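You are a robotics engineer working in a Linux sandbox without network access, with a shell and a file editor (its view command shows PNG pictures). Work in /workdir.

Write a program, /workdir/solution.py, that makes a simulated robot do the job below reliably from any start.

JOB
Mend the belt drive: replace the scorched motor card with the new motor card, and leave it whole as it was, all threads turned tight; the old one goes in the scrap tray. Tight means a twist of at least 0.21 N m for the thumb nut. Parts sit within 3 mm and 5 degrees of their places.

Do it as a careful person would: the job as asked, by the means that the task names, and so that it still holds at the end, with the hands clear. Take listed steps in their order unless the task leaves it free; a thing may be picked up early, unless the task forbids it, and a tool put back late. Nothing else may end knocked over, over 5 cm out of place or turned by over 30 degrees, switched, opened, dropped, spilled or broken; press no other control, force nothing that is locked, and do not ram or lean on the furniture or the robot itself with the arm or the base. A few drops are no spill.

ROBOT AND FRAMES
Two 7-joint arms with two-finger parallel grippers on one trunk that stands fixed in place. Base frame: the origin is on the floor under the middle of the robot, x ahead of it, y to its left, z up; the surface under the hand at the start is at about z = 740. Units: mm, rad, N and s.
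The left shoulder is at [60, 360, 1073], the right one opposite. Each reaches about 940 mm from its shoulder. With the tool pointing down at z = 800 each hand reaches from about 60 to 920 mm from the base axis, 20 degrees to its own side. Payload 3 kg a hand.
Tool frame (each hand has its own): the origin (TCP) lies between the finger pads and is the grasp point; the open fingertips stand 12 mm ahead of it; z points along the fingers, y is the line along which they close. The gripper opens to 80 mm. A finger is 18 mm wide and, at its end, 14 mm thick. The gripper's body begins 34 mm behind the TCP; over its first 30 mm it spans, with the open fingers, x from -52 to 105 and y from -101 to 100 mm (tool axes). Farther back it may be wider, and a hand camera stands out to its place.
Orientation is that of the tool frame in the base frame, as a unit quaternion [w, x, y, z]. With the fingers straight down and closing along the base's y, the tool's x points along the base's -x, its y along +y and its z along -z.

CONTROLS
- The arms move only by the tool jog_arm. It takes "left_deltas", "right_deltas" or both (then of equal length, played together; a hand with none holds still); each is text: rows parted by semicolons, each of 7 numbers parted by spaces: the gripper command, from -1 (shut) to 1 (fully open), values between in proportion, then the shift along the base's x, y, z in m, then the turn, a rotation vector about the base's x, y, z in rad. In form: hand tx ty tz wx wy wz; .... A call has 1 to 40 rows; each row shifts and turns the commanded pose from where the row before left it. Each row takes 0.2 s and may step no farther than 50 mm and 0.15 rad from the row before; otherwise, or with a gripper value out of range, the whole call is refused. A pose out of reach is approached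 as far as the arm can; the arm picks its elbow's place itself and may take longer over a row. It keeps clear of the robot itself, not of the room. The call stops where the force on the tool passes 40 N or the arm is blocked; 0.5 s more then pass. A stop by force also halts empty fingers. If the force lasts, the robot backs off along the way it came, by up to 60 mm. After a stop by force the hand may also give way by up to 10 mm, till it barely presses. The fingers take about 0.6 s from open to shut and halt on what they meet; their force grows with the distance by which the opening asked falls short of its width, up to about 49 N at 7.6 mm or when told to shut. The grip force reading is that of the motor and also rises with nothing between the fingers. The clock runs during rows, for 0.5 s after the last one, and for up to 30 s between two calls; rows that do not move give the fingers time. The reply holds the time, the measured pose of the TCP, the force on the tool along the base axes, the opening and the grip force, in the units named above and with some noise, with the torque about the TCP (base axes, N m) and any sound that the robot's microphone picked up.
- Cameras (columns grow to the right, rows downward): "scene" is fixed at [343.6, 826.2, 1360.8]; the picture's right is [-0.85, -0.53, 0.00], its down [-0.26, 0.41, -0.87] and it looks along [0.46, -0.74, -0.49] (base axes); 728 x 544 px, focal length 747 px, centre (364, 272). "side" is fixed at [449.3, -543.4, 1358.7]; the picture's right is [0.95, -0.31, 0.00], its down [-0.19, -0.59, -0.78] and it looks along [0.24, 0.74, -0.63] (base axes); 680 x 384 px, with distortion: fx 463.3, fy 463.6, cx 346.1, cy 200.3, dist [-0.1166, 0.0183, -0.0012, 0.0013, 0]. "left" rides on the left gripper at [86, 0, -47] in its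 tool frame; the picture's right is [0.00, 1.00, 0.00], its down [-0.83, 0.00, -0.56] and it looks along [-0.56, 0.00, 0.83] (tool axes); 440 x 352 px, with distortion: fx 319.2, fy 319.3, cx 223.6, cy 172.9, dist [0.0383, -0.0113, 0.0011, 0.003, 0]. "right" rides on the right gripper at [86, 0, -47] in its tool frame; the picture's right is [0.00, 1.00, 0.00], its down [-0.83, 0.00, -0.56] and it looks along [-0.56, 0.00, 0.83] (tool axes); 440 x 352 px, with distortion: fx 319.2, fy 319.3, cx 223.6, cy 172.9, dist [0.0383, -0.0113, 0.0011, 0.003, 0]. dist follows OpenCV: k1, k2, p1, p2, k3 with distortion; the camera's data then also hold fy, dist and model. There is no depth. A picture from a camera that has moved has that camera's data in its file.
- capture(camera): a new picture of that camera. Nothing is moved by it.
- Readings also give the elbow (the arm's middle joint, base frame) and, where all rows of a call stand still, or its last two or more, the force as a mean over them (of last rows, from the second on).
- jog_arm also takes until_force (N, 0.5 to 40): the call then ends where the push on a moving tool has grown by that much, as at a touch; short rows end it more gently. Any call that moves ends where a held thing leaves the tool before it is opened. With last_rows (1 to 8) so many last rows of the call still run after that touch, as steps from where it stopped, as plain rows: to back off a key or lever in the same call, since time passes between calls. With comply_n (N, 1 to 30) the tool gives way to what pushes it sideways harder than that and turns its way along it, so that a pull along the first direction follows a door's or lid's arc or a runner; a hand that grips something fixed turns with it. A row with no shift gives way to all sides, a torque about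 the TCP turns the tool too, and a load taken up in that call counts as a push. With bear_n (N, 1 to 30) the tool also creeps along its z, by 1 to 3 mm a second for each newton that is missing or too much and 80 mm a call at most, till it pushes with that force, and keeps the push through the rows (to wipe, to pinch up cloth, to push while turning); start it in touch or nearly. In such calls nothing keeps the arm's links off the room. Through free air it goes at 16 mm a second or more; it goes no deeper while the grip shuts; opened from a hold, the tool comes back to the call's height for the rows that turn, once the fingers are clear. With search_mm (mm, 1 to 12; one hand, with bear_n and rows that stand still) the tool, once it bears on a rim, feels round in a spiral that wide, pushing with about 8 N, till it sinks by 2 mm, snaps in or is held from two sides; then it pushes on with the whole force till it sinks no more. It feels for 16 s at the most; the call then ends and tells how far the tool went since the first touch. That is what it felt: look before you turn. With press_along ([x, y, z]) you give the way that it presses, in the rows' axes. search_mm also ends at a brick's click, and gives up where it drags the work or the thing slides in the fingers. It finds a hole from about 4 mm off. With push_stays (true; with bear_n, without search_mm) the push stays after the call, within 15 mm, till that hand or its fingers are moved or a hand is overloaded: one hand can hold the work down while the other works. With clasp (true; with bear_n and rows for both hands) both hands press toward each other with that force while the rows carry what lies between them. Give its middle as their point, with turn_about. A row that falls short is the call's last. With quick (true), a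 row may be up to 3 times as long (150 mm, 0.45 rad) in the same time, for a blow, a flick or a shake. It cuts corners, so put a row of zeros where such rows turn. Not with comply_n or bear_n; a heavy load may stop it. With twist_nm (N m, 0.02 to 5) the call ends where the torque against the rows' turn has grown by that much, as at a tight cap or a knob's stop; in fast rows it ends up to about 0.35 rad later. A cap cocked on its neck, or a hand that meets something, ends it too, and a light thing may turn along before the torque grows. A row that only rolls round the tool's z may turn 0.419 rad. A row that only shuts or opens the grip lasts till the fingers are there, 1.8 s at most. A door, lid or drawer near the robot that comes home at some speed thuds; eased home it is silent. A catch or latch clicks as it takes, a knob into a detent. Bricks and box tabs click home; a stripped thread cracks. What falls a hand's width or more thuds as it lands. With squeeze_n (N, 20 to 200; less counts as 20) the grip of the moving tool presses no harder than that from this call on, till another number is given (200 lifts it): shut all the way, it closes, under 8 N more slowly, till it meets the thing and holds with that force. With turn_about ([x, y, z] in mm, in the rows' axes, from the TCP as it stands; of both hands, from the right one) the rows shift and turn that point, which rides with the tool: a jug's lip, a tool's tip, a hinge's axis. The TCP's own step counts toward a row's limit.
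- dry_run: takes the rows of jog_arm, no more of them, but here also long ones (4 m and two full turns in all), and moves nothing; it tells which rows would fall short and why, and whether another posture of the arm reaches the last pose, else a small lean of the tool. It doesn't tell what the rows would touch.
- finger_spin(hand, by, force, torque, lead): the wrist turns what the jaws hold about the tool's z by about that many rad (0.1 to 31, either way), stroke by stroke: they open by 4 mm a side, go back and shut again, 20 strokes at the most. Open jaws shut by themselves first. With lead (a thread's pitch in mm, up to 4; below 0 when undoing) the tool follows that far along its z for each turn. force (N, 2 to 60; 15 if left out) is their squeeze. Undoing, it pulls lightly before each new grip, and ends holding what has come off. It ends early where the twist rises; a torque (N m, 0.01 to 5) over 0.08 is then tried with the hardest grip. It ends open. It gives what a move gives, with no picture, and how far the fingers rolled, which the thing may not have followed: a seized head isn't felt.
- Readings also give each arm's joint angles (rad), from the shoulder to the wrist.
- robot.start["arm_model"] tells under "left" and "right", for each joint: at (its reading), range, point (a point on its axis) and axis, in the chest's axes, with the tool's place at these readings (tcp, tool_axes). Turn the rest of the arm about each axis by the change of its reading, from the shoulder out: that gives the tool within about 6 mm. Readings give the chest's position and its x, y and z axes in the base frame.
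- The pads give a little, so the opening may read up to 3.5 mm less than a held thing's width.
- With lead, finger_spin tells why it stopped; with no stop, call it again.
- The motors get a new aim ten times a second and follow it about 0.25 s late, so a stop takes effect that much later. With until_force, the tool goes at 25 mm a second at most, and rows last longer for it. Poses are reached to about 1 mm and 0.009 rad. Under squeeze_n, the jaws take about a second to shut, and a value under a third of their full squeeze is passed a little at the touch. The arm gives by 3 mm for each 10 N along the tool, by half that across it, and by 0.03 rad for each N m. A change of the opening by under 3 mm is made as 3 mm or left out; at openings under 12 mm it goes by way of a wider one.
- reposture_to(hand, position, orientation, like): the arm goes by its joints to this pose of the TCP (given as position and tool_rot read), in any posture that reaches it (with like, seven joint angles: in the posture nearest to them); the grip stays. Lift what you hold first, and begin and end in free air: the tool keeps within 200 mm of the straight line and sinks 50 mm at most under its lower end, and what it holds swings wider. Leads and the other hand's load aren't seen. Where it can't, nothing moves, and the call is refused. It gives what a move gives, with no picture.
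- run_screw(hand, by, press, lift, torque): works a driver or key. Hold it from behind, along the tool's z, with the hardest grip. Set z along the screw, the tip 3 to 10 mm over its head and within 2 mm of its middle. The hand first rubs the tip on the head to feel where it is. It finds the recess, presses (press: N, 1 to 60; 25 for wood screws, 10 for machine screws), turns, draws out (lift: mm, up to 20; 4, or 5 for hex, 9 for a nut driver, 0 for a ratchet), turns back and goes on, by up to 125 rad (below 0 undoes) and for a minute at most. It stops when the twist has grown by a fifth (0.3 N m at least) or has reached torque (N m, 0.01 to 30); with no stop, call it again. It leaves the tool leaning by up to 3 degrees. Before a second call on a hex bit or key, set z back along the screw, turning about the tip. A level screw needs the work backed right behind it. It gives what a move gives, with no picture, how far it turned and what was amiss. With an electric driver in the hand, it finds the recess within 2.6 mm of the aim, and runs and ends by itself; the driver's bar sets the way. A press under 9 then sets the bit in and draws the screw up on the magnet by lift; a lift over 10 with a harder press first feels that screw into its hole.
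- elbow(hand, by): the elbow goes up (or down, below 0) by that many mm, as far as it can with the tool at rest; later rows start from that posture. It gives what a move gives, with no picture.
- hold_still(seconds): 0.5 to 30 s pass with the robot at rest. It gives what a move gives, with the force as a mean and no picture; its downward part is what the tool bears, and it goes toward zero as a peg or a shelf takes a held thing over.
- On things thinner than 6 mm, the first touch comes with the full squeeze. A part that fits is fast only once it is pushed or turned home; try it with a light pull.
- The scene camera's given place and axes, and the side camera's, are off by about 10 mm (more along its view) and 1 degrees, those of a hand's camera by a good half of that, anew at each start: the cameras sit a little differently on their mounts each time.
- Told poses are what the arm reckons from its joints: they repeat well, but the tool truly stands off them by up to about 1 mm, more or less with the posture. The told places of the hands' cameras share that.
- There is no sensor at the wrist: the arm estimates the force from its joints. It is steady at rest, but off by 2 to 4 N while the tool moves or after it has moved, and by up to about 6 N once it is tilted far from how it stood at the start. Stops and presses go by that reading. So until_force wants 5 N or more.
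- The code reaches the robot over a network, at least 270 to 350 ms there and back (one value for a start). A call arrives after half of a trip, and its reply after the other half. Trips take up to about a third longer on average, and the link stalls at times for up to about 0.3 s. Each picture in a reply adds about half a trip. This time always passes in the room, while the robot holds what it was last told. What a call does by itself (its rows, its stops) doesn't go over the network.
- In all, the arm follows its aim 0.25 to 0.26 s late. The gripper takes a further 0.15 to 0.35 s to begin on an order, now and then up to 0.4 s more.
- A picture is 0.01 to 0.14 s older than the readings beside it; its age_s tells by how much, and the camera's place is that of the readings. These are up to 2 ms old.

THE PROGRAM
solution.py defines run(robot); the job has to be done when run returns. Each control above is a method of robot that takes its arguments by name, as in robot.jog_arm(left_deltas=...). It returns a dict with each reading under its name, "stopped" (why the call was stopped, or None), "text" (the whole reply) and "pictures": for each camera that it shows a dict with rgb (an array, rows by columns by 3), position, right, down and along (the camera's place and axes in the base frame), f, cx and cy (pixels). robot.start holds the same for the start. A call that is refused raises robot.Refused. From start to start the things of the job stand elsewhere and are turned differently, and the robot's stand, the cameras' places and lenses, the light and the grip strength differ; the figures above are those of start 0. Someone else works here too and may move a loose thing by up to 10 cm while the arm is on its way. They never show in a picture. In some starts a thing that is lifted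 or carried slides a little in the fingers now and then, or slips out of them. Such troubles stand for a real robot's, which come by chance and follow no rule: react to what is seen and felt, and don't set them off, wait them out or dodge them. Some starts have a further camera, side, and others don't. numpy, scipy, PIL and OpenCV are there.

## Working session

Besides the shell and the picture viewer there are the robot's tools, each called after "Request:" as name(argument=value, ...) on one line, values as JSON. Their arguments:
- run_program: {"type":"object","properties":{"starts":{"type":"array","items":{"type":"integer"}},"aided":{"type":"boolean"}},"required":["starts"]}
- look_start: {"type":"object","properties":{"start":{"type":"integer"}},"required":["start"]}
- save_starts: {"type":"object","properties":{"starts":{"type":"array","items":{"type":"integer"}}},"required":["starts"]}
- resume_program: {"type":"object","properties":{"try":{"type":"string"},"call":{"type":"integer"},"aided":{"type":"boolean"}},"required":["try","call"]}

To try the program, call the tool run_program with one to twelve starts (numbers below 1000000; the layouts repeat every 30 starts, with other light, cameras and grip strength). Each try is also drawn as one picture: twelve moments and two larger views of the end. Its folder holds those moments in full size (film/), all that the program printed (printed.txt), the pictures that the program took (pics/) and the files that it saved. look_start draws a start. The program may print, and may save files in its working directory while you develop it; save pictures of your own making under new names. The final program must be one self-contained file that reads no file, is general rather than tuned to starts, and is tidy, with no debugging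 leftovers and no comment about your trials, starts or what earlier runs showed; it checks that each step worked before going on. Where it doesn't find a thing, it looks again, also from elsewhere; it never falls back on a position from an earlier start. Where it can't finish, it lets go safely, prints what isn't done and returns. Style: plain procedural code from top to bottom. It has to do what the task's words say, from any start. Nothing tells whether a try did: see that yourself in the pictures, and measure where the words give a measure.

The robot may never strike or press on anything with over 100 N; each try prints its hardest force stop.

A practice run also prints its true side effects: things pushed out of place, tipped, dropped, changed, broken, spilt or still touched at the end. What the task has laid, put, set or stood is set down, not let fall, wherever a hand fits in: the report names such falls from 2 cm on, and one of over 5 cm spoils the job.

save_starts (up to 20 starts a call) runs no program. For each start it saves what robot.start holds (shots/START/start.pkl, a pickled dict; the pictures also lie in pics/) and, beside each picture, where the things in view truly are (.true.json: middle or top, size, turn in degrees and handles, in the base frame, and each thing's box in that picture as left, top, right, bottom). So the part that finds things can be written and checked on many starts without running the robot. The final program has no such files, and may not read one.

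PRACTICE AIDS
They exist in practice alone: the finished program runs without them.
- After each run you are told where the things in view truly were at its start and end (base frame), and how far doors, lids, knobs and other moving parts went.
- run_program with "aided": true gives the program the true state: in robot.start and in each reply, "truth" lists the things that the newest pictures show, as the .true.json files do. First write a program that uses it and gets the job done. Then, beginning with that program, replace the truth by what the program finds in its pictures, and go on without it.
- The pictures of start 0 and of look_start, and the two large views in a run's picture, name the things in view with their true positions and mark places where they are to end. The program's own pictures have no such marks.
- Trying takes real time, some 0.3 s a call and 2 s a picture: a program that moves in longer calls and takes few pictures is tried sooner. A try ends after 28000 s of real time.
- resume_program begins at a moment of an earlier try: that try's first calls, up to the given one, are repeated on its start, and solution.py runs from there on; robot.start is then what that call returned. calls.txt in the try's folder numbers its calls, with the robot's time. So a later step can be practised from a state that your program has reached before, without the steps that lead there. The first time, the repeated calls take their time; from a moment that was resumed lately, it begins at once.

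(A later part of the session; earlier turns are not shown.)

```bash
cd /workdir && cat src/d_*.py src/e_*.py
```

```text
# ---------------------------------------------------------------- moving the arms

SIDE = {'left': 1, 'right': -1}
REACH = 708.0
CLEAR_HEIGHT = 905.0
link = {}
jaws = {'left': 80, 'right': 80}
held = {'left': None, 'right': None}


class Setback(Exception):
    """A step did not go as it should have."""


def reading(hand, name):
    return link['reading'][f'{hand}_{name}']


def pose_of(hand):
    w, x, y, z = reading(hand, 'tool_rot')
    T = frame(*reading(hand, 'position'))
    T[:3, :3] = Rotation.from_quat([x, y, z, w]).as_matrix()
    return T


def shoulder(hand):
    return np.array([60.0, 360.0 * SIDE[hand], 1073.0])


def bearing(hand, point):
    x, y = np.asarray(point)[:2] - shoulder(hand)[:2]
    return np.degrees(np.arctan2(y, x))


def attitude(hand, T):
    """The tool's lean from straight down, as a rotation vector, and its heading, unwound as the wrist has it."""
    axis = np.cross([0, 0, -1], T[:3, 2])
    lean = axis / max(np.linalg.norm(axis), 1e-9) * np.degrees(np.arccos(np.clip(-T[2, 2], -1, 1)))
    middle = bearing(hand, T[:3, 3]) - 45 * SIDE[hand]
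    return lean, middle + wrap(yaw_of(nudge([0, 0, 0, *-lean]) @ T) + 180 - middle)


def spare_reach(hand, T):
    """How many mm the arm could stretch beyond T; below zero where it does not get there."""
    wrist = T[:3, 3] - 207 * T[:3, 2] - shoulder(hand)
    along = wrist @ T[:3, 2]
    stretch = np.hypot(along, np.linalg.norm(wrist - along * T[:3, 2]) - 88)
    twist = attitude(hand, T)[1] - bearing(hand, T[:3, 3]) + 45 * SIDE[hand]
    return REACH - stretch if stretch > 330 and abs(twist) < 152 else -1000.0


def send(hand, steps, **options):
    """Plays steps of (opening, tool frame) from the present pose. Returns why the arm stopped, if it did."""
    aim = pose_of(hand)
    for first in range(0, len(steps), 40):
        rows = []
        for jaws[hand], T in steps[first:first + 40]:
            shift = np.round(T[:3, 3] - aim[:3, 3], 1)
            turn = np.round(np.radians(turn_between(aim, T)), 3)
            aim = moved(turned(aim, np.degrees(turn)), *shift)
            rows.append(' '.join(f'{v:.4f}' for v in (jaws[hand] / 40 - 1, *shift / 1000, *turn)))
        link['reading'] = link['robot'].jog_arm(**{f'{hand}_deltas': '; '.join(rows)}, **options)
        if link['reading']['stopped']:
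            return link['reading']['stopped']
    return None


def route(hand, stations, pace=45.0, opening=None):
    """Steps from the present pose through the stations, easing in and out of each."""
    A, opening = pose_of(hand), jaws[hand] if opening is None else opening
    steps = [] if opening == jaws[hand] else [(opening, A)]
    for B in stations:
        (lean_a, yaw_a), (lean_b, yaw_b) = attitude(hand, A), attitude(hand, B)
        turn = np.hypot(np.linalg.norm(lean_b - lean_a), yaw_b - yaw_a)
        count = int(max(gap(A, B)[0] / pace, turn / min(pace / 3, 7.5))) + 1
        weights = np.minimum(np.minimum(np.arange(count + 1), np.arange(count, -1, -1)) + 0.5, 1)
        for t in np.cumsum(weights) / weights.sum() if count > 1 else [1.0]:
            T = fingers_down(*(1 - t) * A[:3, 3] + t * B[:3, 3], (1 - t) * yaw_a + t * yaw_b)
            steps.append((opening, turned(T, (1 - t) * lean_a + t * lean_b)))
        A = B
    return steps


def check_hold(hand):
    if held[hand] and reading(hand, 'width') < held[hand]['thing']['width'] - 4:
        thing, grasp, held[hand] = held[hand]['thing'], held[hand]['grasp'], None
        T = pose_of(hand) @ grasp
        thing['pose'] = frame(T[0, 3], T[1, 3], TABLE, yaw_of(T))
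        raise Setback(f"the {thing['name']} slipped out of the fingers")


def go(hand, *stations, pace=45.0, opening=None, slack=10.0):
    """Moves through free air, and makes sure that the hand arrived."""
    stopped = send(hand, route(hand, stations, pace, opening))
    check_hold(hand)
    if stopped:
        raise Setback(f'the {hand} arm was stopped on its way')
    here = pose_of(hand)
    if gap(here, stations[-1])[0] > slack or gap(here, stations[-1])[1] > 5:
        send(hand, route(hand, [moved(here, *(here - stations[-1])[:3, 3])]))
        raise Setback(f'the {hand} arm fell short')


def clear_height(hand, T):
    """The height at which the hand, held as in T, and its load pass over everything on the bench."""
    points = [[0, 0, 25]] + [c for s in HAND for c in s['corners']]
    if held[hand]:
        points += list(apply(held[hand]['grasp'], held[hand]['thing']['shape']['corners']))
    return CLEAR_HEIGHT + T[2, 3] - apply(T, points)[:, 2].min()


def idle_pose(hand):
    return fingers_down(400, 520 * SIDE[hand], 1100)


def travel(hand, T, opening=None):
    """Up to a height that clears the work, across, and down to T; the other hand makes way first."""
    other = 'left' if hand == 'right' else 'right'
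    if gap(T, idle_pose(hand))[0] > 1 and gap(pose_of(other), idle_pose(other))[0] > 30:
        travel(other, idle_pose(other))
    here, pace = pose_of(hand), 35 if held[hand] else 45
    if np.linalg.norm((T - here)[:2, 3]) < 12 and gap(here, T)[1] < 10:
        return go(hand, T, pace=pace, opening=opening)
    height = max(clear_height(hand, here), clear_height(hand, T))
    if here[2, 3] < height - 3 and opening not in (None, jaws[hand]):
        go(hand, at_height(here, height))
    stations = [at_height(S, height) for S in (pose_of(hand), T) if S[2, 3] < height - 3]
    return go(hand, *stations, T, pace=pace, opening=opening)


def settle(hand, T, pace=25.0):
    """Steers the measured pose onto T."""
    for _ in range(4):
        go(hand, T, pace=pace)
        if np.linalg.norm((pose_of(hand) - T)[:2, 3]) < 0.35 and gap(pose_of(hand), T)[1] < 0.35:
            break


def feel(hand, rise, force=6.0, pace=5.0):
    """Moves slowly up or down until something pushes back. Tells whether something did."""
    stopped = send(hand, route(hand, [moved(pose_of(hand), z=rise)], pace), until_force=force)
    check_hold(hand)
    return bool(stopped)


def set_jaws(hand, opening, **options):
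    send(hand, [(opening, pose_of(hand))], **options)
    return reading(hand, 'width')


def roll_steps(start, opening, angle, rise=0.0, most=23.0):
    """Steps that roll the tool by the angle, anticlockwise seen from above."""
    count = int(abs(angle) / most) + 1
    return [(opening, moved(start @ frame(yaw=-angle * t), z=rise * t)) for t in np.arange(1, count + 1) / count]


def wrist_angle(hand):
    return np.degrees(reading(hand, 'joint angles')[6])


def photograph(hand, mask_load=True):
    picture = link['robot'].capture(camera=hand)['pictures'][hand]
    return make_view(hand, picture, reading(hand, 'width'), held[hand] if mask_load else None)


def view_from(hand, T):
    travel(hand, T, None if held[hand] else 80)
    return photograph(hand)


def viewpoint(hand, point, distance, turn=0.0):
    """A tool frame from which the camera looks at the point, leaning outward as far as the reach asks."""
    side = bearing(hand, point)
    for farther, lean in product((0, 60, 120, 200), range(0, 50, 5)):
        T = frame(yaw=side) @ frame(pitch=-lean) @ fingers_down(yaw=turn, pitch=10)
        T = moved(T, *(point - apply(T @ MOUNT, [0, 0, distance + farther])))
        if spare_reach(hand, T) > 8 and T[2, 3] > clear_height(hand, T) - 30:
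            return T
    raise Setback(f'the {hand} hand cannot look there')


# ---------------------------------------------------------------- a map of the bench, and plans made on it

CELL = 4.0
GRID = np.stack(np.meshgrid(np.arange(380, 1200, CELL), np.arange(-660, 900, CELL), TABLE, indexing='ij'), -1)[:, :, 0]
bare, strange = np.zeros((2, *GRID.shape[:2]), bool)


def cells(points):
    at = np.round((points[..., :2] - GRID[0, 0, :2]) / CELL).astype(int)
    return np.clip(at[..., 0], 0, bare.shape[0] - 1), np.clip(at[..., 1], 0, bare.shape[1] - 1)


def grown(image, margin):
    size = 2 * int(round(margin / CELL)) + 1
    return cv2.dilate(image.astype(np.float32), cv2.getStructuringElement(cv2.MORPH_ELLIPSE, (size, size)))


def chart(view, things):
    """Notes where the picture shows the bare bench, and where it shows something other than these things."""
    seen = apply(inv(camera(view)), GRID)
    uv = pixels(view, seen)
    ok = open_to_view(view, uv, 3) & (seen[..., 2] > 50)
    known = np.any([render(view, t['shape'], inv(camera(view)) @ t['pose']) < 255 for t in things], 0)
    known = cv2.dilate(known.astype(np.uint8), np.ones((21, 21), np.uint8)) > 0
    column, row = np.round(uv[ok]).astype(int).T
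    green = view['colours'][row, column] == GREEN
    bare[ok] |= green
    strange[ok] |= ~green & ~known[row, column]
    for t in things:
        bare[grown(footprint(t['shape']['solids'], t['pose']), 16) > 0] = True


def footprint(solids, T):
    mask = np.zeros(bare.shape, np.uint8)
    rows, columns = cells(apply(T, np.concatenate([s['corners'] for s in solids])))
    return cv2.fillConvexPoly(mask, cv2.convexHull(np.c_[columns, rows].astype(np.int32)), 1) > 0


def relief(placed):
    """Heights over the bench with these (solids, pose) on it. What is not known is taken to rise steeply."""
    behind_edge = GRID[..., 0] > GRID[bare][:, 0].min() + 40
    heights = np.minimum(np.cumsum(strange & ~bare & behind_edge, 0) * 3 * CELL, 270) * (strange & ~bare)
    for solids, T in placed:
        for s in solids:
            heights = np.maximum(heights, footprint([s], T) * (apply(T, s['corners'])[:, 2].max() - TABLE))
    return heights


def lattice(solids, spacing=14.0):
    """Points that fill the solids' boxes."""
    boxes = [(s['corners'].min(0), s['corners'].max(0)) for s in solids]
    axes = [[np.linspace(a, b, int((b - a) / spacing) + 2) for a, b in zip(*ends)] for ends in boxes]
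    return np.concatenate([np.stack(np.meshgrid(*a), -1).reshape(-1, 3) for a in axes])


def fingers(opening):
    return box(0, 0, 18, opening + 28, -12, 12, DARK)


HAND_POINTS = lattice(HAND)


def hand_clear(T, heights):
    points = apply(T, HAND_POINTS)
    return (points[:, 2] - TABLE > heights[cells(points)] + 5).all()


def hand_fits(hand, T, heights, spare=4.0):
    return spare_reach(hand, T) > spare and hand_clear(T, heights)


def standing(*things):
    return [(t['shape']['solids'], t['pose']) for t in things]


def grips(thing):
    return [thing['grip'], frame(yaw=180) @ thing['grip']]


def between(A, B, t):
    return frame(*(1 - t) * A[:3, 3] + t * B[:3, 3], yaw_of(A) + t * wrap(yaw_of(B) - yaw_of(A)))


def plan_carry(start, end, others):
    """Stations along which the drive passes, just above the bench, without meeting anything."""
    blocked = (grown(relief(others), 8) > 0) & ~(grown(footprint(BASE, start) | footprint(BASE, end), 4) > 0)
    outline = lattice([box(0, 0, 180, 122, 0, 0, LIGHT)], 8)
    (x0, y0), (x1, y1) = start[:2, 3], end[:2, 3]
    ways = [[]] + [[frame(x + back, y, TABLE, yaw_of(T))] for back in (0, -40)
                   for x, y in ((x1, y0), (x0, y1), ((x0 + x1) / 2, (y0 + y1) / 2)) for T in (start, end)]
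    for way in ways:
        stations = [start] + way + [end]
        poses = [between(A, B, t) for A, B in zip(stations, stations[1:]) for t in np.linspace(0, 1, 15)]
        if not any(blocked[cells(apply(T, outline))].any() for T in poses):
            return stations[1:]
    return None


def plan_laying(hand, grasp, heights):
    """The tool frame at which the held card leans with its foot on the tray's floor, and how far it slants."""
    choices = product((0, 8, 16, 24), (25, 32, 18), (0, 12, -12), (0, 15, -15), (0, 180), (0, 180), (1, -1))
    for slant, lean, skew, along, side, flip, sign in choices:
        if (skew and along) or (sign < 0 and not slant):
            continue
        lift = 4 + 68.5 * np.sin(np.radians(slant))
        foot = tray['pose'] @ frame(yaw=side + skew) @ frame(along, 33, lift, roll=lean)
        T = foot @ frame(yaw=flip, pitch=sign * slant) @ inv(grasp)
        if hand_fits(hand, T, heights) and hand_clear(T @ frame(z=-30), heights):
            return T, slant
    return None, 90


def plan_scrapping(W):
    """The hand and grip that take the old card from the drive at W to the tray, with the laying and its slant."""
    heights = grown(relief([(CLOSED, W)] + standing(holder)), 16)
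    plans = [(hand, grip, *plan_laying(hand, inv(grip), heights)) for hand, grip in zip(SIDE, grips(old_card))
             if spare_reach(hand, W @ old_card['seat'] @ grip) > 15]
    return min(plans, key=lambda plan: plan[3])


def pinch_on_tab():
    """A grip on the ends of the new card's tab, in the holder's frame, leaning only as far as the reach asks."""
    pinches = []
    for back, skew, lean in product((2, 5, 8), (0, 7, -7), range(20, 56, 5)):
        corner = 12 * np.cos(np.radians(lean)) + 9 * np.sin(np.radians(lean))
        pinches.append(fingers_down(0, -back, HOLDER_Z + 60.5 + corner, 90 + skew, -lean))
    return max(pinches, key=lambda pinch: min(spare_reach('left', holder['pose'] @ pinch), 7))


def card_within_reach(H, heights, spare):
    return any(hand_fits('left', H @ frame(z=HOLDER_Z) @ grip, heights, spare) for grip in grips(new_card))


def plan_fetch(heights):
    """Where the holder has to stand for the new card to be taken from above."""
    H, pinch = holder['pose'], pinch_on_tab()
    if card_within_reach(H, heights, 8):
        return H
    outline = lattice(HOLDER[:1], 8)
    toward = wrap(bearing('left', H[:3, 3]) - yaw_of(H) - 90)
    headings = sorted((-15, -8, 0, 8, 15), key=lambda a: abs(a - toward))
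    for distance, heading in product(range(30, 190, 10), headings):
        T = H @ frame(yaw=heading) @ frame(y=-distance) @ frame(yaw=-heading)
        if (card_within_reach(T, heights, 18) and not heights[cells(apply(T, outline))].any()
                and hand_clear(T @ pinch, heights) and hand_clear(H @ pinch, heights)):
            return T
    return None


def plan_push(home, heights):
    """Tool frames between which the open fingertips push the empty holder as near to home as the arm reaches."""
    H, pushes = holder['pose'], []
    leans = [(90, -lean) for lean in (0, 12, 22)] + [(-90, lean) for lean in (12, 22, 32)]
    for skew, (yaw, pitch) in product((0, 8, -8), leans):
        sine, cosine = abs(np.sin(np.radians(pitch))), np.cos(np.radians(pitch))
        pusher = frame(yaw=skew) @ fingers_down(0, -24 - 12 * sine - 9 * cosine, 2.5 + 12 * cosine + 9 * sine, yaw, pitch)
        start = H @ frame(y=-16) @ pusher
        for share in np.arange(1, 0.15, -0.05):
            end = between(H, home, share) @ pusher
            if hand_fits('left', start, heights) and hand_fits('left', end, heights):
                pushes.append((share, start, end))
                break
    return max(pushes, key=lambda push: push[0], default=(0, None, None))[1:]


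def plan_parking(things, W, placed, margin=16):
    """For each thing a hand, a grip that also suits its seat in the drive at W, and a place on the bare bench."""
    placed, plans = list(placed), []
    ground = grown(~bare, 12) == 0
    places = GRID[::3, ::3][ground[::3, ::3]]
    places = places[np.argsort(places[:, 0] + 0.3 * np.abs(places[:, 1] - W[1, 3]))]
    for thing in things:
        heights = relief(placed)
        free, heights = ground & (grown(heights, margin) == 0), grown(heights, 14)
        options = ((hand, grip, T) for hand in thing['hands'] for grip in grips(thing)
                   if spare_reach(hand, W @ thing['seat'] @ grip) > 10
                   for T in free_poses(floor_space(thing, grip), places, free)
                   if hand_fits(hand, T @ grip, heights, 25))
        plans.append(next(options, None))
        if plans[-1] is None:
            return None
        _, grip, T = plans[-1]
        placed.append((thing['shape']['solids'] + floor_space(thing, grip), T))
    return plans


def floor_space(thing, grip):
    """What the thing and the open fingers round it cover, as a low slab."""
    corners = np.r_[thing['shape']['corners'], apply(grip, fingers(thing['opening'])['corners'])]
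    low, high = corners.min(0)[:2], corners.max(0)[:2]
    return [box(*(low + high) / 2, *(high - low), 0, 1, OTHER)]


def free_poses(solids, places, free):
    outline, yaws = lattice(solids, 10), (-90, 0, -45, -135, 180, 45)
    places = places[free[cells(places)]]
    fits = [free[cells(places[:, None] + apply(frame(yaw=yaw), outline))].all(1) for yaw in yaws]
    return (frame(*places[i], yaws[k]) for i, k in np.argwhere(np.transpose(fits)))


def kept_clear(W, fetched, laying):
    """What stands on the bench while the drive is open, and the room that the hands need for the cards."""
    shadow = [dict(corners=apply(laying, s['corners']) * [1, 1, 0] + [0, 0, TABLE + 1]) for s in HAND]
    return [(CLOSED, W), (holder['shape']['solids'] + [cylinder(0, 0, 120, 0, 1, OTHER)], fetched),
            (shadow, np.eye(4))] + standing(tray)


def plan_work_spot():
    """A place for the drive within easy reach that leaves room for all the rest of the job."""
    ground = (grown(~bare, 12) == 0) & (grown(relief(standing(holder, tray)), 20) == 0)
    outline = lattice(BASE, 8)
    spots = []
    for y, yaw in product(range(-80, 300, 20), (-90, -70, -110)):
        row = (frame(x, y, TABLE, yaw) for x in range(560, 780, 8))
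        spots += islice((W for W in row if ground[cells(apply(W, outline))].all()), 0, 9, 4)
    spots = [W for W in spots if all(spare_reach('left', W @ t['seat'] @ t['grip']) > 15 for t in nuts + [new_card])]
    spots.sort(key=lambda W: W[0, 3] + 0.3 * abs(W[1, 3] - 40) + 2 * abs(yaw_of(W) + 90))
    best, least_slant = None, 90
    for W in spots:
        fetched = plan_fetch(grown(relief([(CLOSED, W)] + standing(tray)), 16))
        if fetched is None or plan_carry(drive['pose'], W, standing(holder, tray)) is None:
            continue
        laying, slant = plan_scrapping(W)[2:]
        if slant < least_slant and plan_parking(PARKING_ORDER, W, kept_clear(W, fetched, laying)):
            best, least_slant = W, slant
        if least_slant <= 8:
            break
    if best is None:
        raise Setback('there is no room on the bench to work on the drive')
    return best
```

```bash
cd /workdir && cat src/f_*.py
```

```text
# ---------------------------------------------------------------- finding things

SURE = 0.45
SURVEY = [('right', fingers_down(470, -200, 1150)), ('left', fingers_down(470, 520, 1150)),
          ('left', fingers_down(680, 330, 1130, 0, 15)), ('left', fingers_down(470, 150, 1150))]
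SECOND_SURVEY = [('left', fingers_down(620, 0, 1150, 0, 10)), ('left', fingers_down(640, 560, 1130, -20, 10)),
                 ('right', fingers_down(640, -120, 1130, 20, 10)), ('right', fingers_down(560, -420, 1130, 0, 5))]


def middle_of(thing):
    corners = thing['shape']['corners']
    return apply(whereabouts(thing), (corners.min(0) + corners.max(0)) / 2)


def recognise(view, thing):
    """Looks for the thing close to where it is believed to be, and notes its exact pose."""
    T, quality = search(view, thing['shape'], [thing['pose']], 10)
    if quality > SURE:
        thing['pose'] = T
    return quality > SURE


def seek(views, thing):
    """Looks for the thing anywhere in the pictures. Labels are taken to face the robot."""
    size = np.ptp(thing['shape']['corners'], axis=0)
    heading = -90 if thing['pose'] is None else yaw_of(thing['pose'])
    twins = [whereabouts(t) for t in THINGS if t is not thing and t['name'] == thing['name']]
    best, best_quality = None, SURE - 0.1
    for view in views:
        for point in blobs(view, thing['colours'], TABLE + size[2] / 2, 0.2 * size[0] * size[1], 3 * size @ size)[:5]:
            guesses = [frame(*point[:2], TABLE, heading + a) for a in range(0, thing['period'], 15)]
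            T, quality = search(view, thing['shape'], guesses, 40)
            if quality > best_quality and all(np.linalg.norm((T - S)[:2, 3]) > 15 for S in twins):
                best, best_quality = T, quality
    if best is not None:
        thing['pose'] = frame(*best[:3, 3], heading + wrap(yaw_of(best) - heading, thing['period']))
    return best is not None


def find(hand, thing):
    """Looks for a thing that is not where it should be: first round there, then all over the bench."""
    nearby = [] if thing['pose'] is None else [(hand, viewpoint(hand, middle_of(thing), 340, a)) for a in (0, 60, -60)]
    for eye, T in nearby + SECOND_SURVEY + SURVEY:
        if seek([view_from(eye, T)], thing):
            return
    raise Setback(f"the {thing['name']} is not to be seen")


def inspect(hand, thing, station):
    """Measures the thing from the tool frame that station() gives, following it if it has moved."""
    for _ in range(4):
        before = thing['pose']
        view = view_from(hand, station())
        if not recognise(view, thing):
            find(hand, thing)
        elif gap(before, thing['pose'])[0] < 14:
            return view
    raise Setback(f"the {thing['name']} cannot be made out")


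def look_over(hand, thing, distance=270):
    return inspect(hand, thing, lambda: viewpoint(hand, middle_of(thing), distance))


def calibrate_camera(hand):
    """Finds the camera's true seat on the hand from three views of the closed drive."""
    for turns in ((0, 70, -70), (-35, 35, -100)):
        views, poses = [], []
        for turn in turns:
            view = view_from(hand, viewpoint(hand, middle_of(drive), 240, turn * SIDE[hand]))
            T, quality = fit_free([view], drive['shape'], search(view, drive['shape'], [drive['pose']], 30)[0])
            if quality > 0.7:
                views, poses = views + [view], poses + [T]
        if len(views) == 3:
            T, quality = calibrate(views, drive['shape'], poses)
            if quality > 0.8:
                drive['pose'], calibrated[hand] = at_height(T, TABLE), True
                return
        mount_error[hand] = np.eye(4)
        find(hand, drive)
    raise Setback(f'the {hand} camera could not be calibrated')


# ---------------------------------------------------------------- picking and placing

GRASP_DOUBT = (4, 0.8, 2, 0.5, 4, 1)
OFFSETS = [(0, 0), (0, 0)] + [r * np.array([np.cos(a), np.sin(a)]) for r in (1.2, 2.4)
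                              for a in np.radians([0, 180, 90, 270, 45, 225, 135, 315])]


def hover(hand, T):
    return at_height(T, max(T[2, 3] + 90, clear_height(hand, T) if T[2, 3] > TABLE + 60 else 0))


def reach_for(hand, thing, grip):
    """Brings the open fingers round the thing."""
    view = inspect(hand, thing['on'] or thing, lambda: hover(hand, whereabouts(thing) @ grip))
    T = whereabouts(thing)
    if thing['on']:
        closer, quality = fit_resting([view], thing['shape'], T, (2, 1.5, 1))
        T = closer if quality > 0.6 and gap(T, closer)[0] < 3 else T
    goal = frame(*T[:3, 3], yaw_of(whereabouts(thing))) @ grip
    go(hand, moved(goal, z=60), opening=thing['opening'])
    settle(hand, moved(goal, z=22))
    feel(hand, goal[2, 3] - pose_of(hand)[2, 3])
    if pose_of(hand)[2, 3] > goal[2, 3] + 4:
        raise Setback(f"the fingers did not get round the {thing['name']}")
    return T


def grasp(hand, thing, grip, T):
    """Shuts the fingers on the thing that stands at T."""
    width = set_jaws(hand, 0, squeeze_n=thing['squeeze'])
    if abs(width - thing['width']) > 3:
        set_jaws(hand, thing['opening'])
        raise Setback(f"the fingers missed the {thing['name']}")
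    x, _, z = (inv(pose_of(hand)) @ T - inv(grip))[:3, 3]
    slide = np.array([x, 0, z, 0, 0, 0])
    held[hand] = dict(thing=thing, grip=grip, slide=slide, grasp=nudge(slide) @ inv(grip))


def pick(hand, thing, grip):
    grasp(hand, thing, grip, reach_for(hand, thing, grip))
    if feel(hand, thing['entry'] if thing['on'] else 10, 22):
        let_go(hand)
        raise Setback(f"the {thing['name']} does not come away")
    rest_on(thing, None)


def measure_grasp(hand):
    """Sees how the load lies in the fingers."""
    hold, view = held[hand], photograph(hand, mask_load=False)

    def place(view, x):
        return inv(MOUNT @ mount_error[hand]) @ nudge(x) @ inv(hold['grip'])

    fits = [fit([view], hold['thing']['shape'], place, GRASP_DOUBT, reaches, hold['slide'])
            for reaches in ((2, 1.5, 1), (7, 5, 4, 3, 2, 1))]
    slide, quality = fits[1] if fits[1][1] > fits[0][1] + 0.05 else fits[0]
    if quality > SURE:
        hold.update(slide=slide, grasp=nudge(slide) @ inv(hold['grip']))


def lower(hand, target, entry=10.0, rests=0.0, offsets=OFFSETS[:2]):
    """Lowers the load onto the target, feeling round for its way in where it is caught too high."""
    hold = held[hand]
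    goal = target @ inv(hold['grasp'])
    travel(hand, at_height(goal, clear_height(hand, goal)))
    for offset in offsets:
        measure_grasp(hand)
        goal = target @ frame(*offset) @ inv(hold['grasp'])
        settle(hand, moved(goal, z=entry))
        feel(hand, goal[2, 3] + rests - 2 - pose_of(hand)[2, 3])
        if pose_of(hand)[2, 3] < goal[2, 3] + rests + 2.5:
            return
        go(hand, moved(goal, z=entry), pace=10)
    raise Setback(f"the {hold['thing']['name']} does not go down into its place")


def let_go(hand):
    """Opens the fingers where they are and lifts them clear."""
    hold, held[hand] = held[hand], None
    T = pose_of(hand) @ hold['grasp']
    hold['thing']['pose'] = frame(T[0, 3], T[1, 3], TABLE, yaw_of(T))
    set_jaws(hand, hold['thing']['opening'], squeeze_n=200)
    go(hand, moved(pose_of(hand), z=40), pace=15)


def draw_back():
    """After a setback, lifts both hands straight up until they are clear."""
    for hand in SIDE:
        here = pose_of(hand)
        if held[hand] and held[hand]['thing'] is drive:
            set_drive_down(hand)
        elif here[2, 3] < clear_height(hand, here) - 5:
            feel(hand, clear_height(hand, here) - here[2, 3], 25)


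def persist(step, *arguments):
    """Runs a step, and again after each setback."""
    for attempts_left in range(4, -1, -1):
        try:
            return step(*arguments)
        except (Setback, link['robot'].Refused) as trouble:
            if not attempts_left:
                raise
            print(f'Trying again: {trouble}.')
            with suppress(Setback):
                draw_back()
```

```bash
cd /workdir && cat src/g_*.py; echo -------; cat dev/wrap.py; echo ------; cat dev/build.sh; cat dev/e8.py
```

```text
# ---------------------------------------------------------------- the steps of the job

STROKE = 298.0
WRIST_MIDDLE = -45.0
THREAD_PITCH = 1.0


def survey():
    views = [view_from(hand, T) for hand, T in SURVEY]
    for thing in (drive, holder, tray):
        if not seek(views, thing):
            find('left', thing)
    hand = 'left' if spare_reach('left', drive['pose'] @ drive['grip']) > 5 else 'right'
    calibrate_camera(hand)
    for thing in (holder, tray):
        seek(views, thing)
    for view in views:
        chart(view, (drive, holder, tray))


def set_drive_down(hand):
    feel(hand, -32, 22, pace=2)
    let_go(hand)


def carry_drive(end):
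    """Carries the closed drive by its handle, just above the bench."""
    def spare(choice):
        return min(spare_reach(choice[0], T @ choice[1]) for T in (drive['pose'], end))

    if gap(drive['pose'], end)[0] < 15 and gap(drive['pose'], end)[1] < 5:
        return
    hand, grip = max(product(SIDE, grips(drive)), key=lambda choice: min(spare(choice), 10))
    if not calibrated[hand]:
        calibrate_camera(hand)
    start = reach_for(hand, drive, grip)
    drive.setdefault('home', start)
    stations = plan_carry(start, end, standing(holder, tray))
    if stations is None:
        raise Setback('there is no free way for the drive')
    grasp(hand, drive, grip, start)
    rest_height = pose_of(hand)[2, 3]
    for _ in range(4):
        if pose_of(hand)[2, 3] < rest_height + 5:
            go(hand, at_height(pose_of(hand), rest_height + 11), pace=3, slack=20)
    for T in stations:
        go(hand, at_height(T @ grip, rest_height + 8), pace=10, slack=15)
    set_drive_down(hand)
    look_over(hand, drive, 240)
    if gap(drive['pose'], end)[0] > 15:
        raise Setback('the drive is not where it was to stand')


def fetch_holder():
    """Draws the holder nearer by the new card's tab, if the card cannot be taken from above where it stands."""
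    look_over('left', holder)
    target = plan_fetch(grown(relief(standing(*on_bench(holder))), 12))
    if target is None:
        raise Setback('the new card is out of reach')
    if target is holder['pose']:
        return
    start, pinch = holder['pose'], pinch_on_tab()
    goal = start @ pinch
    travel('left', moved(goal, z=30), 54)
    settle('left', moved(goal, z=20))
    feel('left', goal[2, 3] - pose_of('left')[2, 3])
    width = set_jaws('left', 0, squeeze_n=200)
    if 28 < width < 35:
        go('left', target @ pinch, pace=6)
        holder['pose'] = target
    set_jaws('left', 54)
    go('left', moved(pose_of('left'), z=30), pace=10)
    look_over('left', holder)
    holder['drawn'] = holder.get('drawn', 0) + (holder['pose'] - start)[:2, 3]
    if not card_within_reach(holder['pose'], grown(relief(standing(*on_bench(holder))), 12), 4):
        raise Setback('the card holder did not come near enough')


def return_holder():
    """Pushes the empty holder back by as much as it was drawn."""
    if 'drawn' not in holder:
        return
    look_over('left', holder)
    home = holder.setdefault('home', moved(holder['pose'], *-holder['drawn']))
    for _ in range(3):
        start, end = plan_push(home, grown(relief(standing(drive, tray)), 10))
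        if start is None or gap(holder['pose'], home)[0] < 20:
            break
        travel('left', moved(start, z=25), 80)
        if feel('left', start[2, 3] - pose_of('left')[2, 3]):
            go('left', moved(pose_of('left'), z=2))
        send('left', route('left', [at_height(end, pose_of('left')[2, 3])], 5), until_force=15)
        go('left', moved(pose_of('left'), *(start - end)[:2, 3] * 0.1, 30), pace=10)
        look_over('left', holder)
    if gap(holder['pose'], home)[0] > 45:
        raise Setback('the card holder is not back in its place')


def on_bench(but=None):
    return [t for t in THINGS if t['on'] is None and t is not but and t is not old_card]


def allot_parking():
    placed = kept_clear(drive['pose'], holder['pose'], plan_scrapping(drive['pose'])[2])
    for margin in (32, 16, 10):
        plans = plan_parking(PARKING_ORDER, drive['pose'], placed, margin)
        if plans:
            for thing, plan in zip(PARKING_ORDER, plans):
                thing['parking'] = plan
            return
    raise Setback('there is no room on the bench for the parts')


def wind_back(hand, nut, to_angle):
    """Opens the fingers round the nut and rolls the wrist to that angle."""
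    here = pose_of(hand)
    steps = [(nut['opening'], here)] + roll_steps(here, nut['opening'], to_angle - wrist_angle(hand))
    if send(hand, steps):
        raise Setback('the fingers caught on the nut')


def stroke(hand, nut, angle, squeeze, **options):
    """Shuts the fingers on the nut and turns it, following the thread."""
    here = pose_of(hand)
    steps = [(0, here)] + roll_steps(here, 0, angle, THREAD_PITCH * angle / 360, options.pop('most', 23))
    stopped = send(hand, steps, squeeze_n=squeeze, **options)
    if abs(reading(hand, 'width') - nut['width']) > 3:
        raise Setback('the fingers lost the nut')
    return stopped


def undo_nut(hand, nut, grip):
    """Turns the nut until a light pull takes it off its stud."""
    T = reach_for(hand, nut, grip)
    for count in range(1, 14):
        wind_back(hand, nut, WRIST_MIDDLE - STROKE / 2)
        stroke(hand, nut, STROKE, 200)
        if count >= 8:
            before = pose_of(hand)
            if not feel(hand, 12, 8):
                held[hand] = dict(thing=nut, grip=grip, slide=np.zeros(6), grasp=inv(grip))
                return rest_on(nut, None)
            go(hand, before)
    raise Setback('the thumb nut does not come off')


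def tighten_nut(hand, nut):
    """Runs the nut down in a grip too light to harm the thread, then turns it against the twist."""
    for count in range(1, 14):
        wind_back(hand, nut, WRIST_MIDDLE + STROKE / 2)
        if count <= 8:
            stroke(hand, nut, -STROKE, 20)
        elif stroke(hand, nut, -60, 200, most=3, twist_nm=0.3):
            stroke(hand, nut, -6, 200, most=2)
            return
    raise Setback('the thumb nut does not come tight')


def park(thing):
    """Takes the part off the drive, or from wherever it has got to, and sets it on its place on the bench."""
    hand, grip, spot = thing['parking']
    if held[hand] is None:
        (undo_nut if thing['on'] is drive and thing['name'] == 'thumb nut' else pick)(hand, thing, grip)
    lower(hand, spot)
    let_go(hand)


def check_seated(hand, thing, grip):
    view = inspect(hand, drive, lambda: hover(hand, whereabouts(thing) @ grip))
    T, quality = fit_free([view], thing['shape'], whereabouts(thing), (3, 3, 3, 2, 2, 2), (3, 2, 1.5, 1))
    return quality > SURE and gap(T, whereabouts(thing))[0] < 3


def bring_in(hand, thing, grip):
    """Measures the seat with an empty hand, then fetches the part and lowers it in."""
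    if held[hand] is None:
        inspect(hand, drive, lambda: hover(hand, drive['pose'] @ thing['seat'] @ grip))
        pick(hand, thing, grip)
    lower(hand, drive['pose'] @ thing['seat'], thing['entry'], thing['rests'], OFFSETS)


def refit(thing):
    hand, grip, _ = thing['parking']
    if held[hand]:
        park(thing)
    if thing['on'] is None:
        bring_in(hand, thing, grip)
        if thing['name'] == 'thumb nut':
            go(hand, moved(pose_of(hand), z=-1.5))
            stroke(hand, thing, WRIST_MIDDLE - STROKE / 2 - wrist_angle(hand), 200)
            held[hand] = None
            rest_on(thing, drive)
            tighten_nut(hand, thing)
            set_jaws(hand, thing['opening'])
            go(hand, moved(pose_of(hand), z=40), pace=15)
        else:
            let_go(hand)
            rest_on(thing, drive)
    check_seated(hand, thing, grip)


def scrap_old_card():
    """Pulls the old card, leans it into the tray and lets it sink onto the floor on the opening fingers."""
    hand, grip = plan_scrapping(drive['pose'])[:2]
    if held[hand] is None:
        pick(hand, old_card, grip)
    look_over(hand, tray, 320)
    measure_grasp(hand)
    T = plan_laying(hand, held[hand]['grasp'], grown(relief(standing(*on_bench(tray))), 10))[0]
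    if T is None:
        raise Setback('the scrap tray is out of reach')
    travel(hand, moved(T, z=30))
    feel(hand, T[2, 3] - 2 - pose_of(hand)[2, 3])
    if pose_of(hand)[2, 3] > T[2, 3] + 8:
        raise Setback('the scorched card does not reach the floor of the tray')
    held[hand], here = None, pose_of(hand)
    send(hand, [(opening, here) for opening in range(16, 81, 8)])
    go(hand, here @ frame(z=-30), pace=5)
    look_over(hand, tray)


def fit_new_card():
    """Lowers the new card onto its connector and presses it home with the shut fingertips."""
    if new_card['on'] is not drive:
        source = whereabouts(new_card)
        grip = max(grips(new_card), key=lambda g: min(spare_reach('left', T @ g)
                                                      for T in (source, drive['pose'] @ new_card['seat'])))
        bring_in('left', new_card, grip)
        let_go('left')
        rest_on(new_card, drive)
    home = whereabouts(new_card) @ fingers_down(z=84.4)
    travel('left', moved(home, z=20), 0)
    for force in (22, 28):
        feel('left', home[2, 3] - 16 - pose_of('left')[2, 3], force, pace=2)
        if 'snap' in link['reading']['text'] or pose_of('left')[2, 3] < home[2, 3] + 1:
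            go('left', moved(home, z=40), pace=15)
            check_seated('left', new_card, new_card['grip'])
            return
        go('left', moved(home, z=10), pace=15)
    raise Setback('the new card does not go home')


def set_up():
    carry_drive(plan_work_spot())
    for hand in SIDE:
        if not calibrated[hand]:
            calibrate_camera(hand)


def run(robot):
    link.update(robot=robot, reading=robot.start)
    steps = [('find the drive, the new card and the tray', survey),
             ('bring the drive within reach', set_up),
             ('bring the new card within reach', fetch_holder),
             ('find room for the parts', allot_parking)]
    steps += [(f"take off the {t['name']}", park, t) for t in CASING]
    steps += [('put the scorched card in the tray', scrap_old_card), ('fit the new card', fit_new_card)]
    steps += [(f"refit the {t['name']}", refit, t) for t in CASING[::-1]]
    steps += [('put the card holder back', return_holder), ('put the drive back', lambda: carry_drive(drive['home']))]
    try:
        while steps:
            persist(*steps[0][1:])
            steps.pop(0)
    except (Setback, robot.Refused) as trouble:
        print(f'Giving up: {trouble}. Not done: ' + '; '.join(step[0] for step in steps) + '.')
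    for hand in SIDE:
        travel(hand, idle_pose(hand))
-------


# ---- development wrapper (not part of the final program)
import pickle as _pk, time as _time, sys as _sys, traceback as _tb
np.set_printoptions(precision=2, suppress=True, linewidth=220)
_L = dict(n=0, t0=_time.time(), file=None, truth=[], calls=0, goal={}, t=0)
def _log(*a):
    if _L['file'] is None: _L['file'] = open('log.txt', 'w')
    print(*a, file=_L['file'], flush=True)
def _show(T):
    if T is None: return 'None'
    e = Rotation.from_matrix(T[:3, :3]).as_euler('ZYX', degrees=True)
    return '(%.1f %.1f %.1f|%.1f %.1f %.1f)' % (*T[:3, 3], *e)
def _who(k=2):
    f = _sys._getframe(k); out = []
    while f and len(out) < 5:
        if not f.f_code.co_name.startswith(('_', '<')) and f.f_code.co_name not in ('send', 'run', 'call', 'photograph', 'persist', 'view_from') and f.f_globals is globals(): out.append(f.f_code.co_name)
        f = f.f_back
    return '<'.join(out[:3])
def _state():
    return dict(things=[dict({k: v for k, v in t.items() if k in ('pose', 'home', 'parking', 'name', 'drawn', 'tight')}, on=t['on'] and t['on']['name']) for t in THINGS],
                mount=dict(mount_error), calibrated=dict(calibrated), jaws=dict(jaws),
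                held={h: v and dict(v, thing=[t is v['thing'] for t in THINGS].index(True)) for h, v in held.items()})
class _Robot:
    def __init__(s, r): s.r = r; s.start = r.start; s.Refused = r.Refused
    def __getattr__(s, name):
        def call(**kw):
            try: r = getattr(s.r, name)(**kw)
            except s.Refused as e: _log('REFUSED', name, e, _who()); raise
            _L['calls'] += 1
            if name == 'capture':
                _L['n'] += 1; h = kw['camera']
                _pk.dump(dict(pic=r['pictures'][h], hand=h, truth=r.get('truth'), who=_who(), opening=link['reading'].get(h + '_width'), state=_state()), open('p%03d.pkl' % _L['n'], 'wb'))
                _L['truth'] = r.get('truth') or []
                _log('#%d PIC %d %s' % (_L['calls'], _L['n'], h), _who())
            elif 'time_s' in r:
                h = kw.get('hand') or ('left' if 'left_deltas' in kw else 'right')
                ex = [l[:150].replace('the force on the tool changed by as much as was asked', 'FORCE').replace("; the commanded pose now lies on the row's line", '') for l in r['text'].split('\n') if not l.startswith(('left_', 'right_', 'time_s', 'chest', 'stops so')) and 'joints allow' not in l]
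                link['reading'] = r; _L['t'] = r['time_s']
                P = pose_of(h); lean, yaw = attitude(h, P); G = _L['goal'].get(h, P)
                _log('#%d %.0f/%.0f %s %s' % (_L['calls'], r['time_s'], _time.time() - _L['t0'], h[0], _who()), r[h + '_position'], 'y%.0f l%.0f' % (yaw, np.linalg.norm(lean)),
                     'e %.1f %.1f %.1f|%.1f %.1f %.1f' % (*(P - G)[:3, 3], *turn_between(G, P)), 'F %.0f %.0f %.0f' % tuple(r[h + '_ft_force']), 'Tz', r[h + '_torque'][2], 'w', r[h + '_width'], r[h + '_finger_force'],
                     'j%.0f' % wrist_angle(h), ex or '')
            return r
        return call
def _truth(*names):
    for t in _L['truth']:
        if not names or any(n in t['name'] for n in names): _log('     TRUE', t['name'], t.get('centre', t.get('top')), t.get('yaw'), t.get('tilt'), t.get('foot_top_z'))
def _spy(name, after=None, before=None):
    f = globals()[name]
    def _g(*a, **k):
        if before: before(*a, **k)
        r = f(*a, **k)
        if after: after(r, *a, **k)
        return r
    _g.__name__ = name
    globals()[name] = _g
_TN = {'drive': 'chassis', 'card holder': 'holder', 'scrap tray': 'scrap', 'scorched card': 'scorched', 'new card': 'motor card', 'air filter': 'filter', 'fan plate': 'plate', 'card comb': 'comb', 'thumb nut': 'nut', 'cover': 'cover'}
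def _setgoal(hand, steps, **k): _L['goal'][hand] = steps[-1][1]
_spy('send', before=_setgoal)
def _fit_after(r, *a, **k): _L['fit'] = r; _L.setdefault('fits', []).append(r)
_spy('fit', _fit_after)
def _like_after(r, *a, **k): _L['like'] = r
_spy('likeness', _like_after)
def _rec(r, view, thing):
    _log('   recognise', thing['name'], r, _show(thing['pose']), 'edge %.2f like %.2f share %.2f' % (_L['fit'][1], *_L['like'])); _truth(_TN[thing['name']])
_spy('recognise', _rec)
_spy('seek', lambda r, v, t: _log('   seek', t['name'], r, _show(t['pose'])))
def _mg(r, hand):
    _log('   grasp', held[hand]['thing']['name'], held[hand]['slide'], ['%.2f' % f[1] for f in _L['fits'][-2:]], _show(pose_of(hand) @ held[hand]['grasp'])); _truth(_TN[held[hand]['thing']['name']])
_spy('measure_grasp', _mg)
_spy('grasp', lambda r, h, t, g, T: _log('   took', t['name'], _show(T), held[h]['slide']))
_spy('calibrate', lambda r, v, *a: _log('   calibrate', _show(mount_error[v[0]['hand']]), _show(r[0]), '%.2f' % r[1]))
def _cs(r, h, t, g): _log('   seated', t['name'], r, _L['fit'][0], '%.2f' % _L['fit'][1]); _truth(_TN[t['name']])
_spy('check_seated', _cs)
_spy('plan_work_spot', lambda r: _log('   work spot', _show(r)))
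def _step(step, *a):
    _L['step'] = _L.get('step', -1) + 1
    _log('==== STEP %d %s %s t=%.0f call=%d' % (_L['step'], step.__name__, a[0]['name'] if a and isinstance(a[0], dict) else '', _L['t'], _L['calls']))
    _pk.dump(dict(_state(), bare=bare, strange=strange, call=_L['calls']), open('state%02d.pkl' % _L['step'], 'wb'))
_spy('persist', before=_step)
_print = print
def print(*a, **k):
    _print(*a, **k)
    if 'file' not in k: _log('!!!!', *a)
_run = run
def run(robot):
    try: _run(_Robot(robot))
    except Exception: _log(_tb.format_exc()); raise
    finally: _print('sim %.0f real %.0f calls %d pics %d' % (_L['t'], _time.time() - _L['t0'], _L['calls'], _L['n']))
def _apply_state(S):
    byname = {t['name']: t for t in THINGS}
    for t, d in zip(THINGS, S['things']):
        t.update({k: v for k, v in d.items() if k != 'on'}); t['on'] = d['on'] and byname[d['on']]
    rest_on(cover, cover['on']); mount_error.update(S['mount']); calibrated.update(S['calibrated']); jaws.update(S['jaws'])
    for h, v in S['held'].items(): held[h] = v and dict(v, thing=THINGS[v['thing']])
    if 'bare' in S: bare[:], strange[:] = S['bare'], S['strange']
def _restore(robot, path):
    link.update(robot=robot, reading=robot.start); S = _pk.load(open('/workdir/runs/' + path, 'rb')); _apply_state(S); _L['calls'] = S.get('call', 0)
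------
cd /workdir; cat src/[a-g]_*.py dev/wrap.py "$@" > solution.py; python -c "exec(open('solution.py').read())"
def _run(robot):
    _restore(robot,'014_start59/state02.pkl'); h='left'
    travel(h,fingers_down(700,300,1000,-90))
    def still(n):
        for _ in range(n): robot.hold_still(seconds=0.5)
    for d in ((0,0,-40),(30,-20,0),(0,0,40),(0.5,0,0),(0.5,0,0),(-0.5,0,0),(0,0.5,0),(0,-0.5,0),(0,-0.5,0)):
        _log('step',d); go(h,moved(pose_of(h),*d),pace=25); still(2)
    for squeeze,back,lean,lift,rise,dist in ((200,8,55,4,4,35),(20,2,45,4,4,35),(20,2,30,0,0,30),(20,2,20,4,0,30)):
        _log('DRAG',squeeze,back,lean,lift,rise,dist)
        look_over(h,holder); H=holder['pose']
        corner = 12 * np.cos(np.radians(lean)) + 9 * np.sin(np.radians(lean))
        pinch=fingers_down(0, -back, HOLDER_Z + 60.5 + corner, 90+7*(back>2), -lean); goal=H@pinch; _log('spare',spare_reach(h,goal))
        travel(h,moved(goal,z=30),54); go(h,goal,pace=10); set_jaws(h,0,squeeze_n=squeeze)
        go(h,moved(goal,z=lift)); target=H@frame(y=-dist)
        go(h,moved(target@pinch,z=lift+rise),pace=4); photograph(h); _truth('holder','motor card')
        go(h,target@pinch,pace=4); set_jaws(h,54); go(h,moved(pose_of(h),z=30),pace=10); holder['pose']=target; _log('target',_show(target))
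    look_over(h,holder)
```

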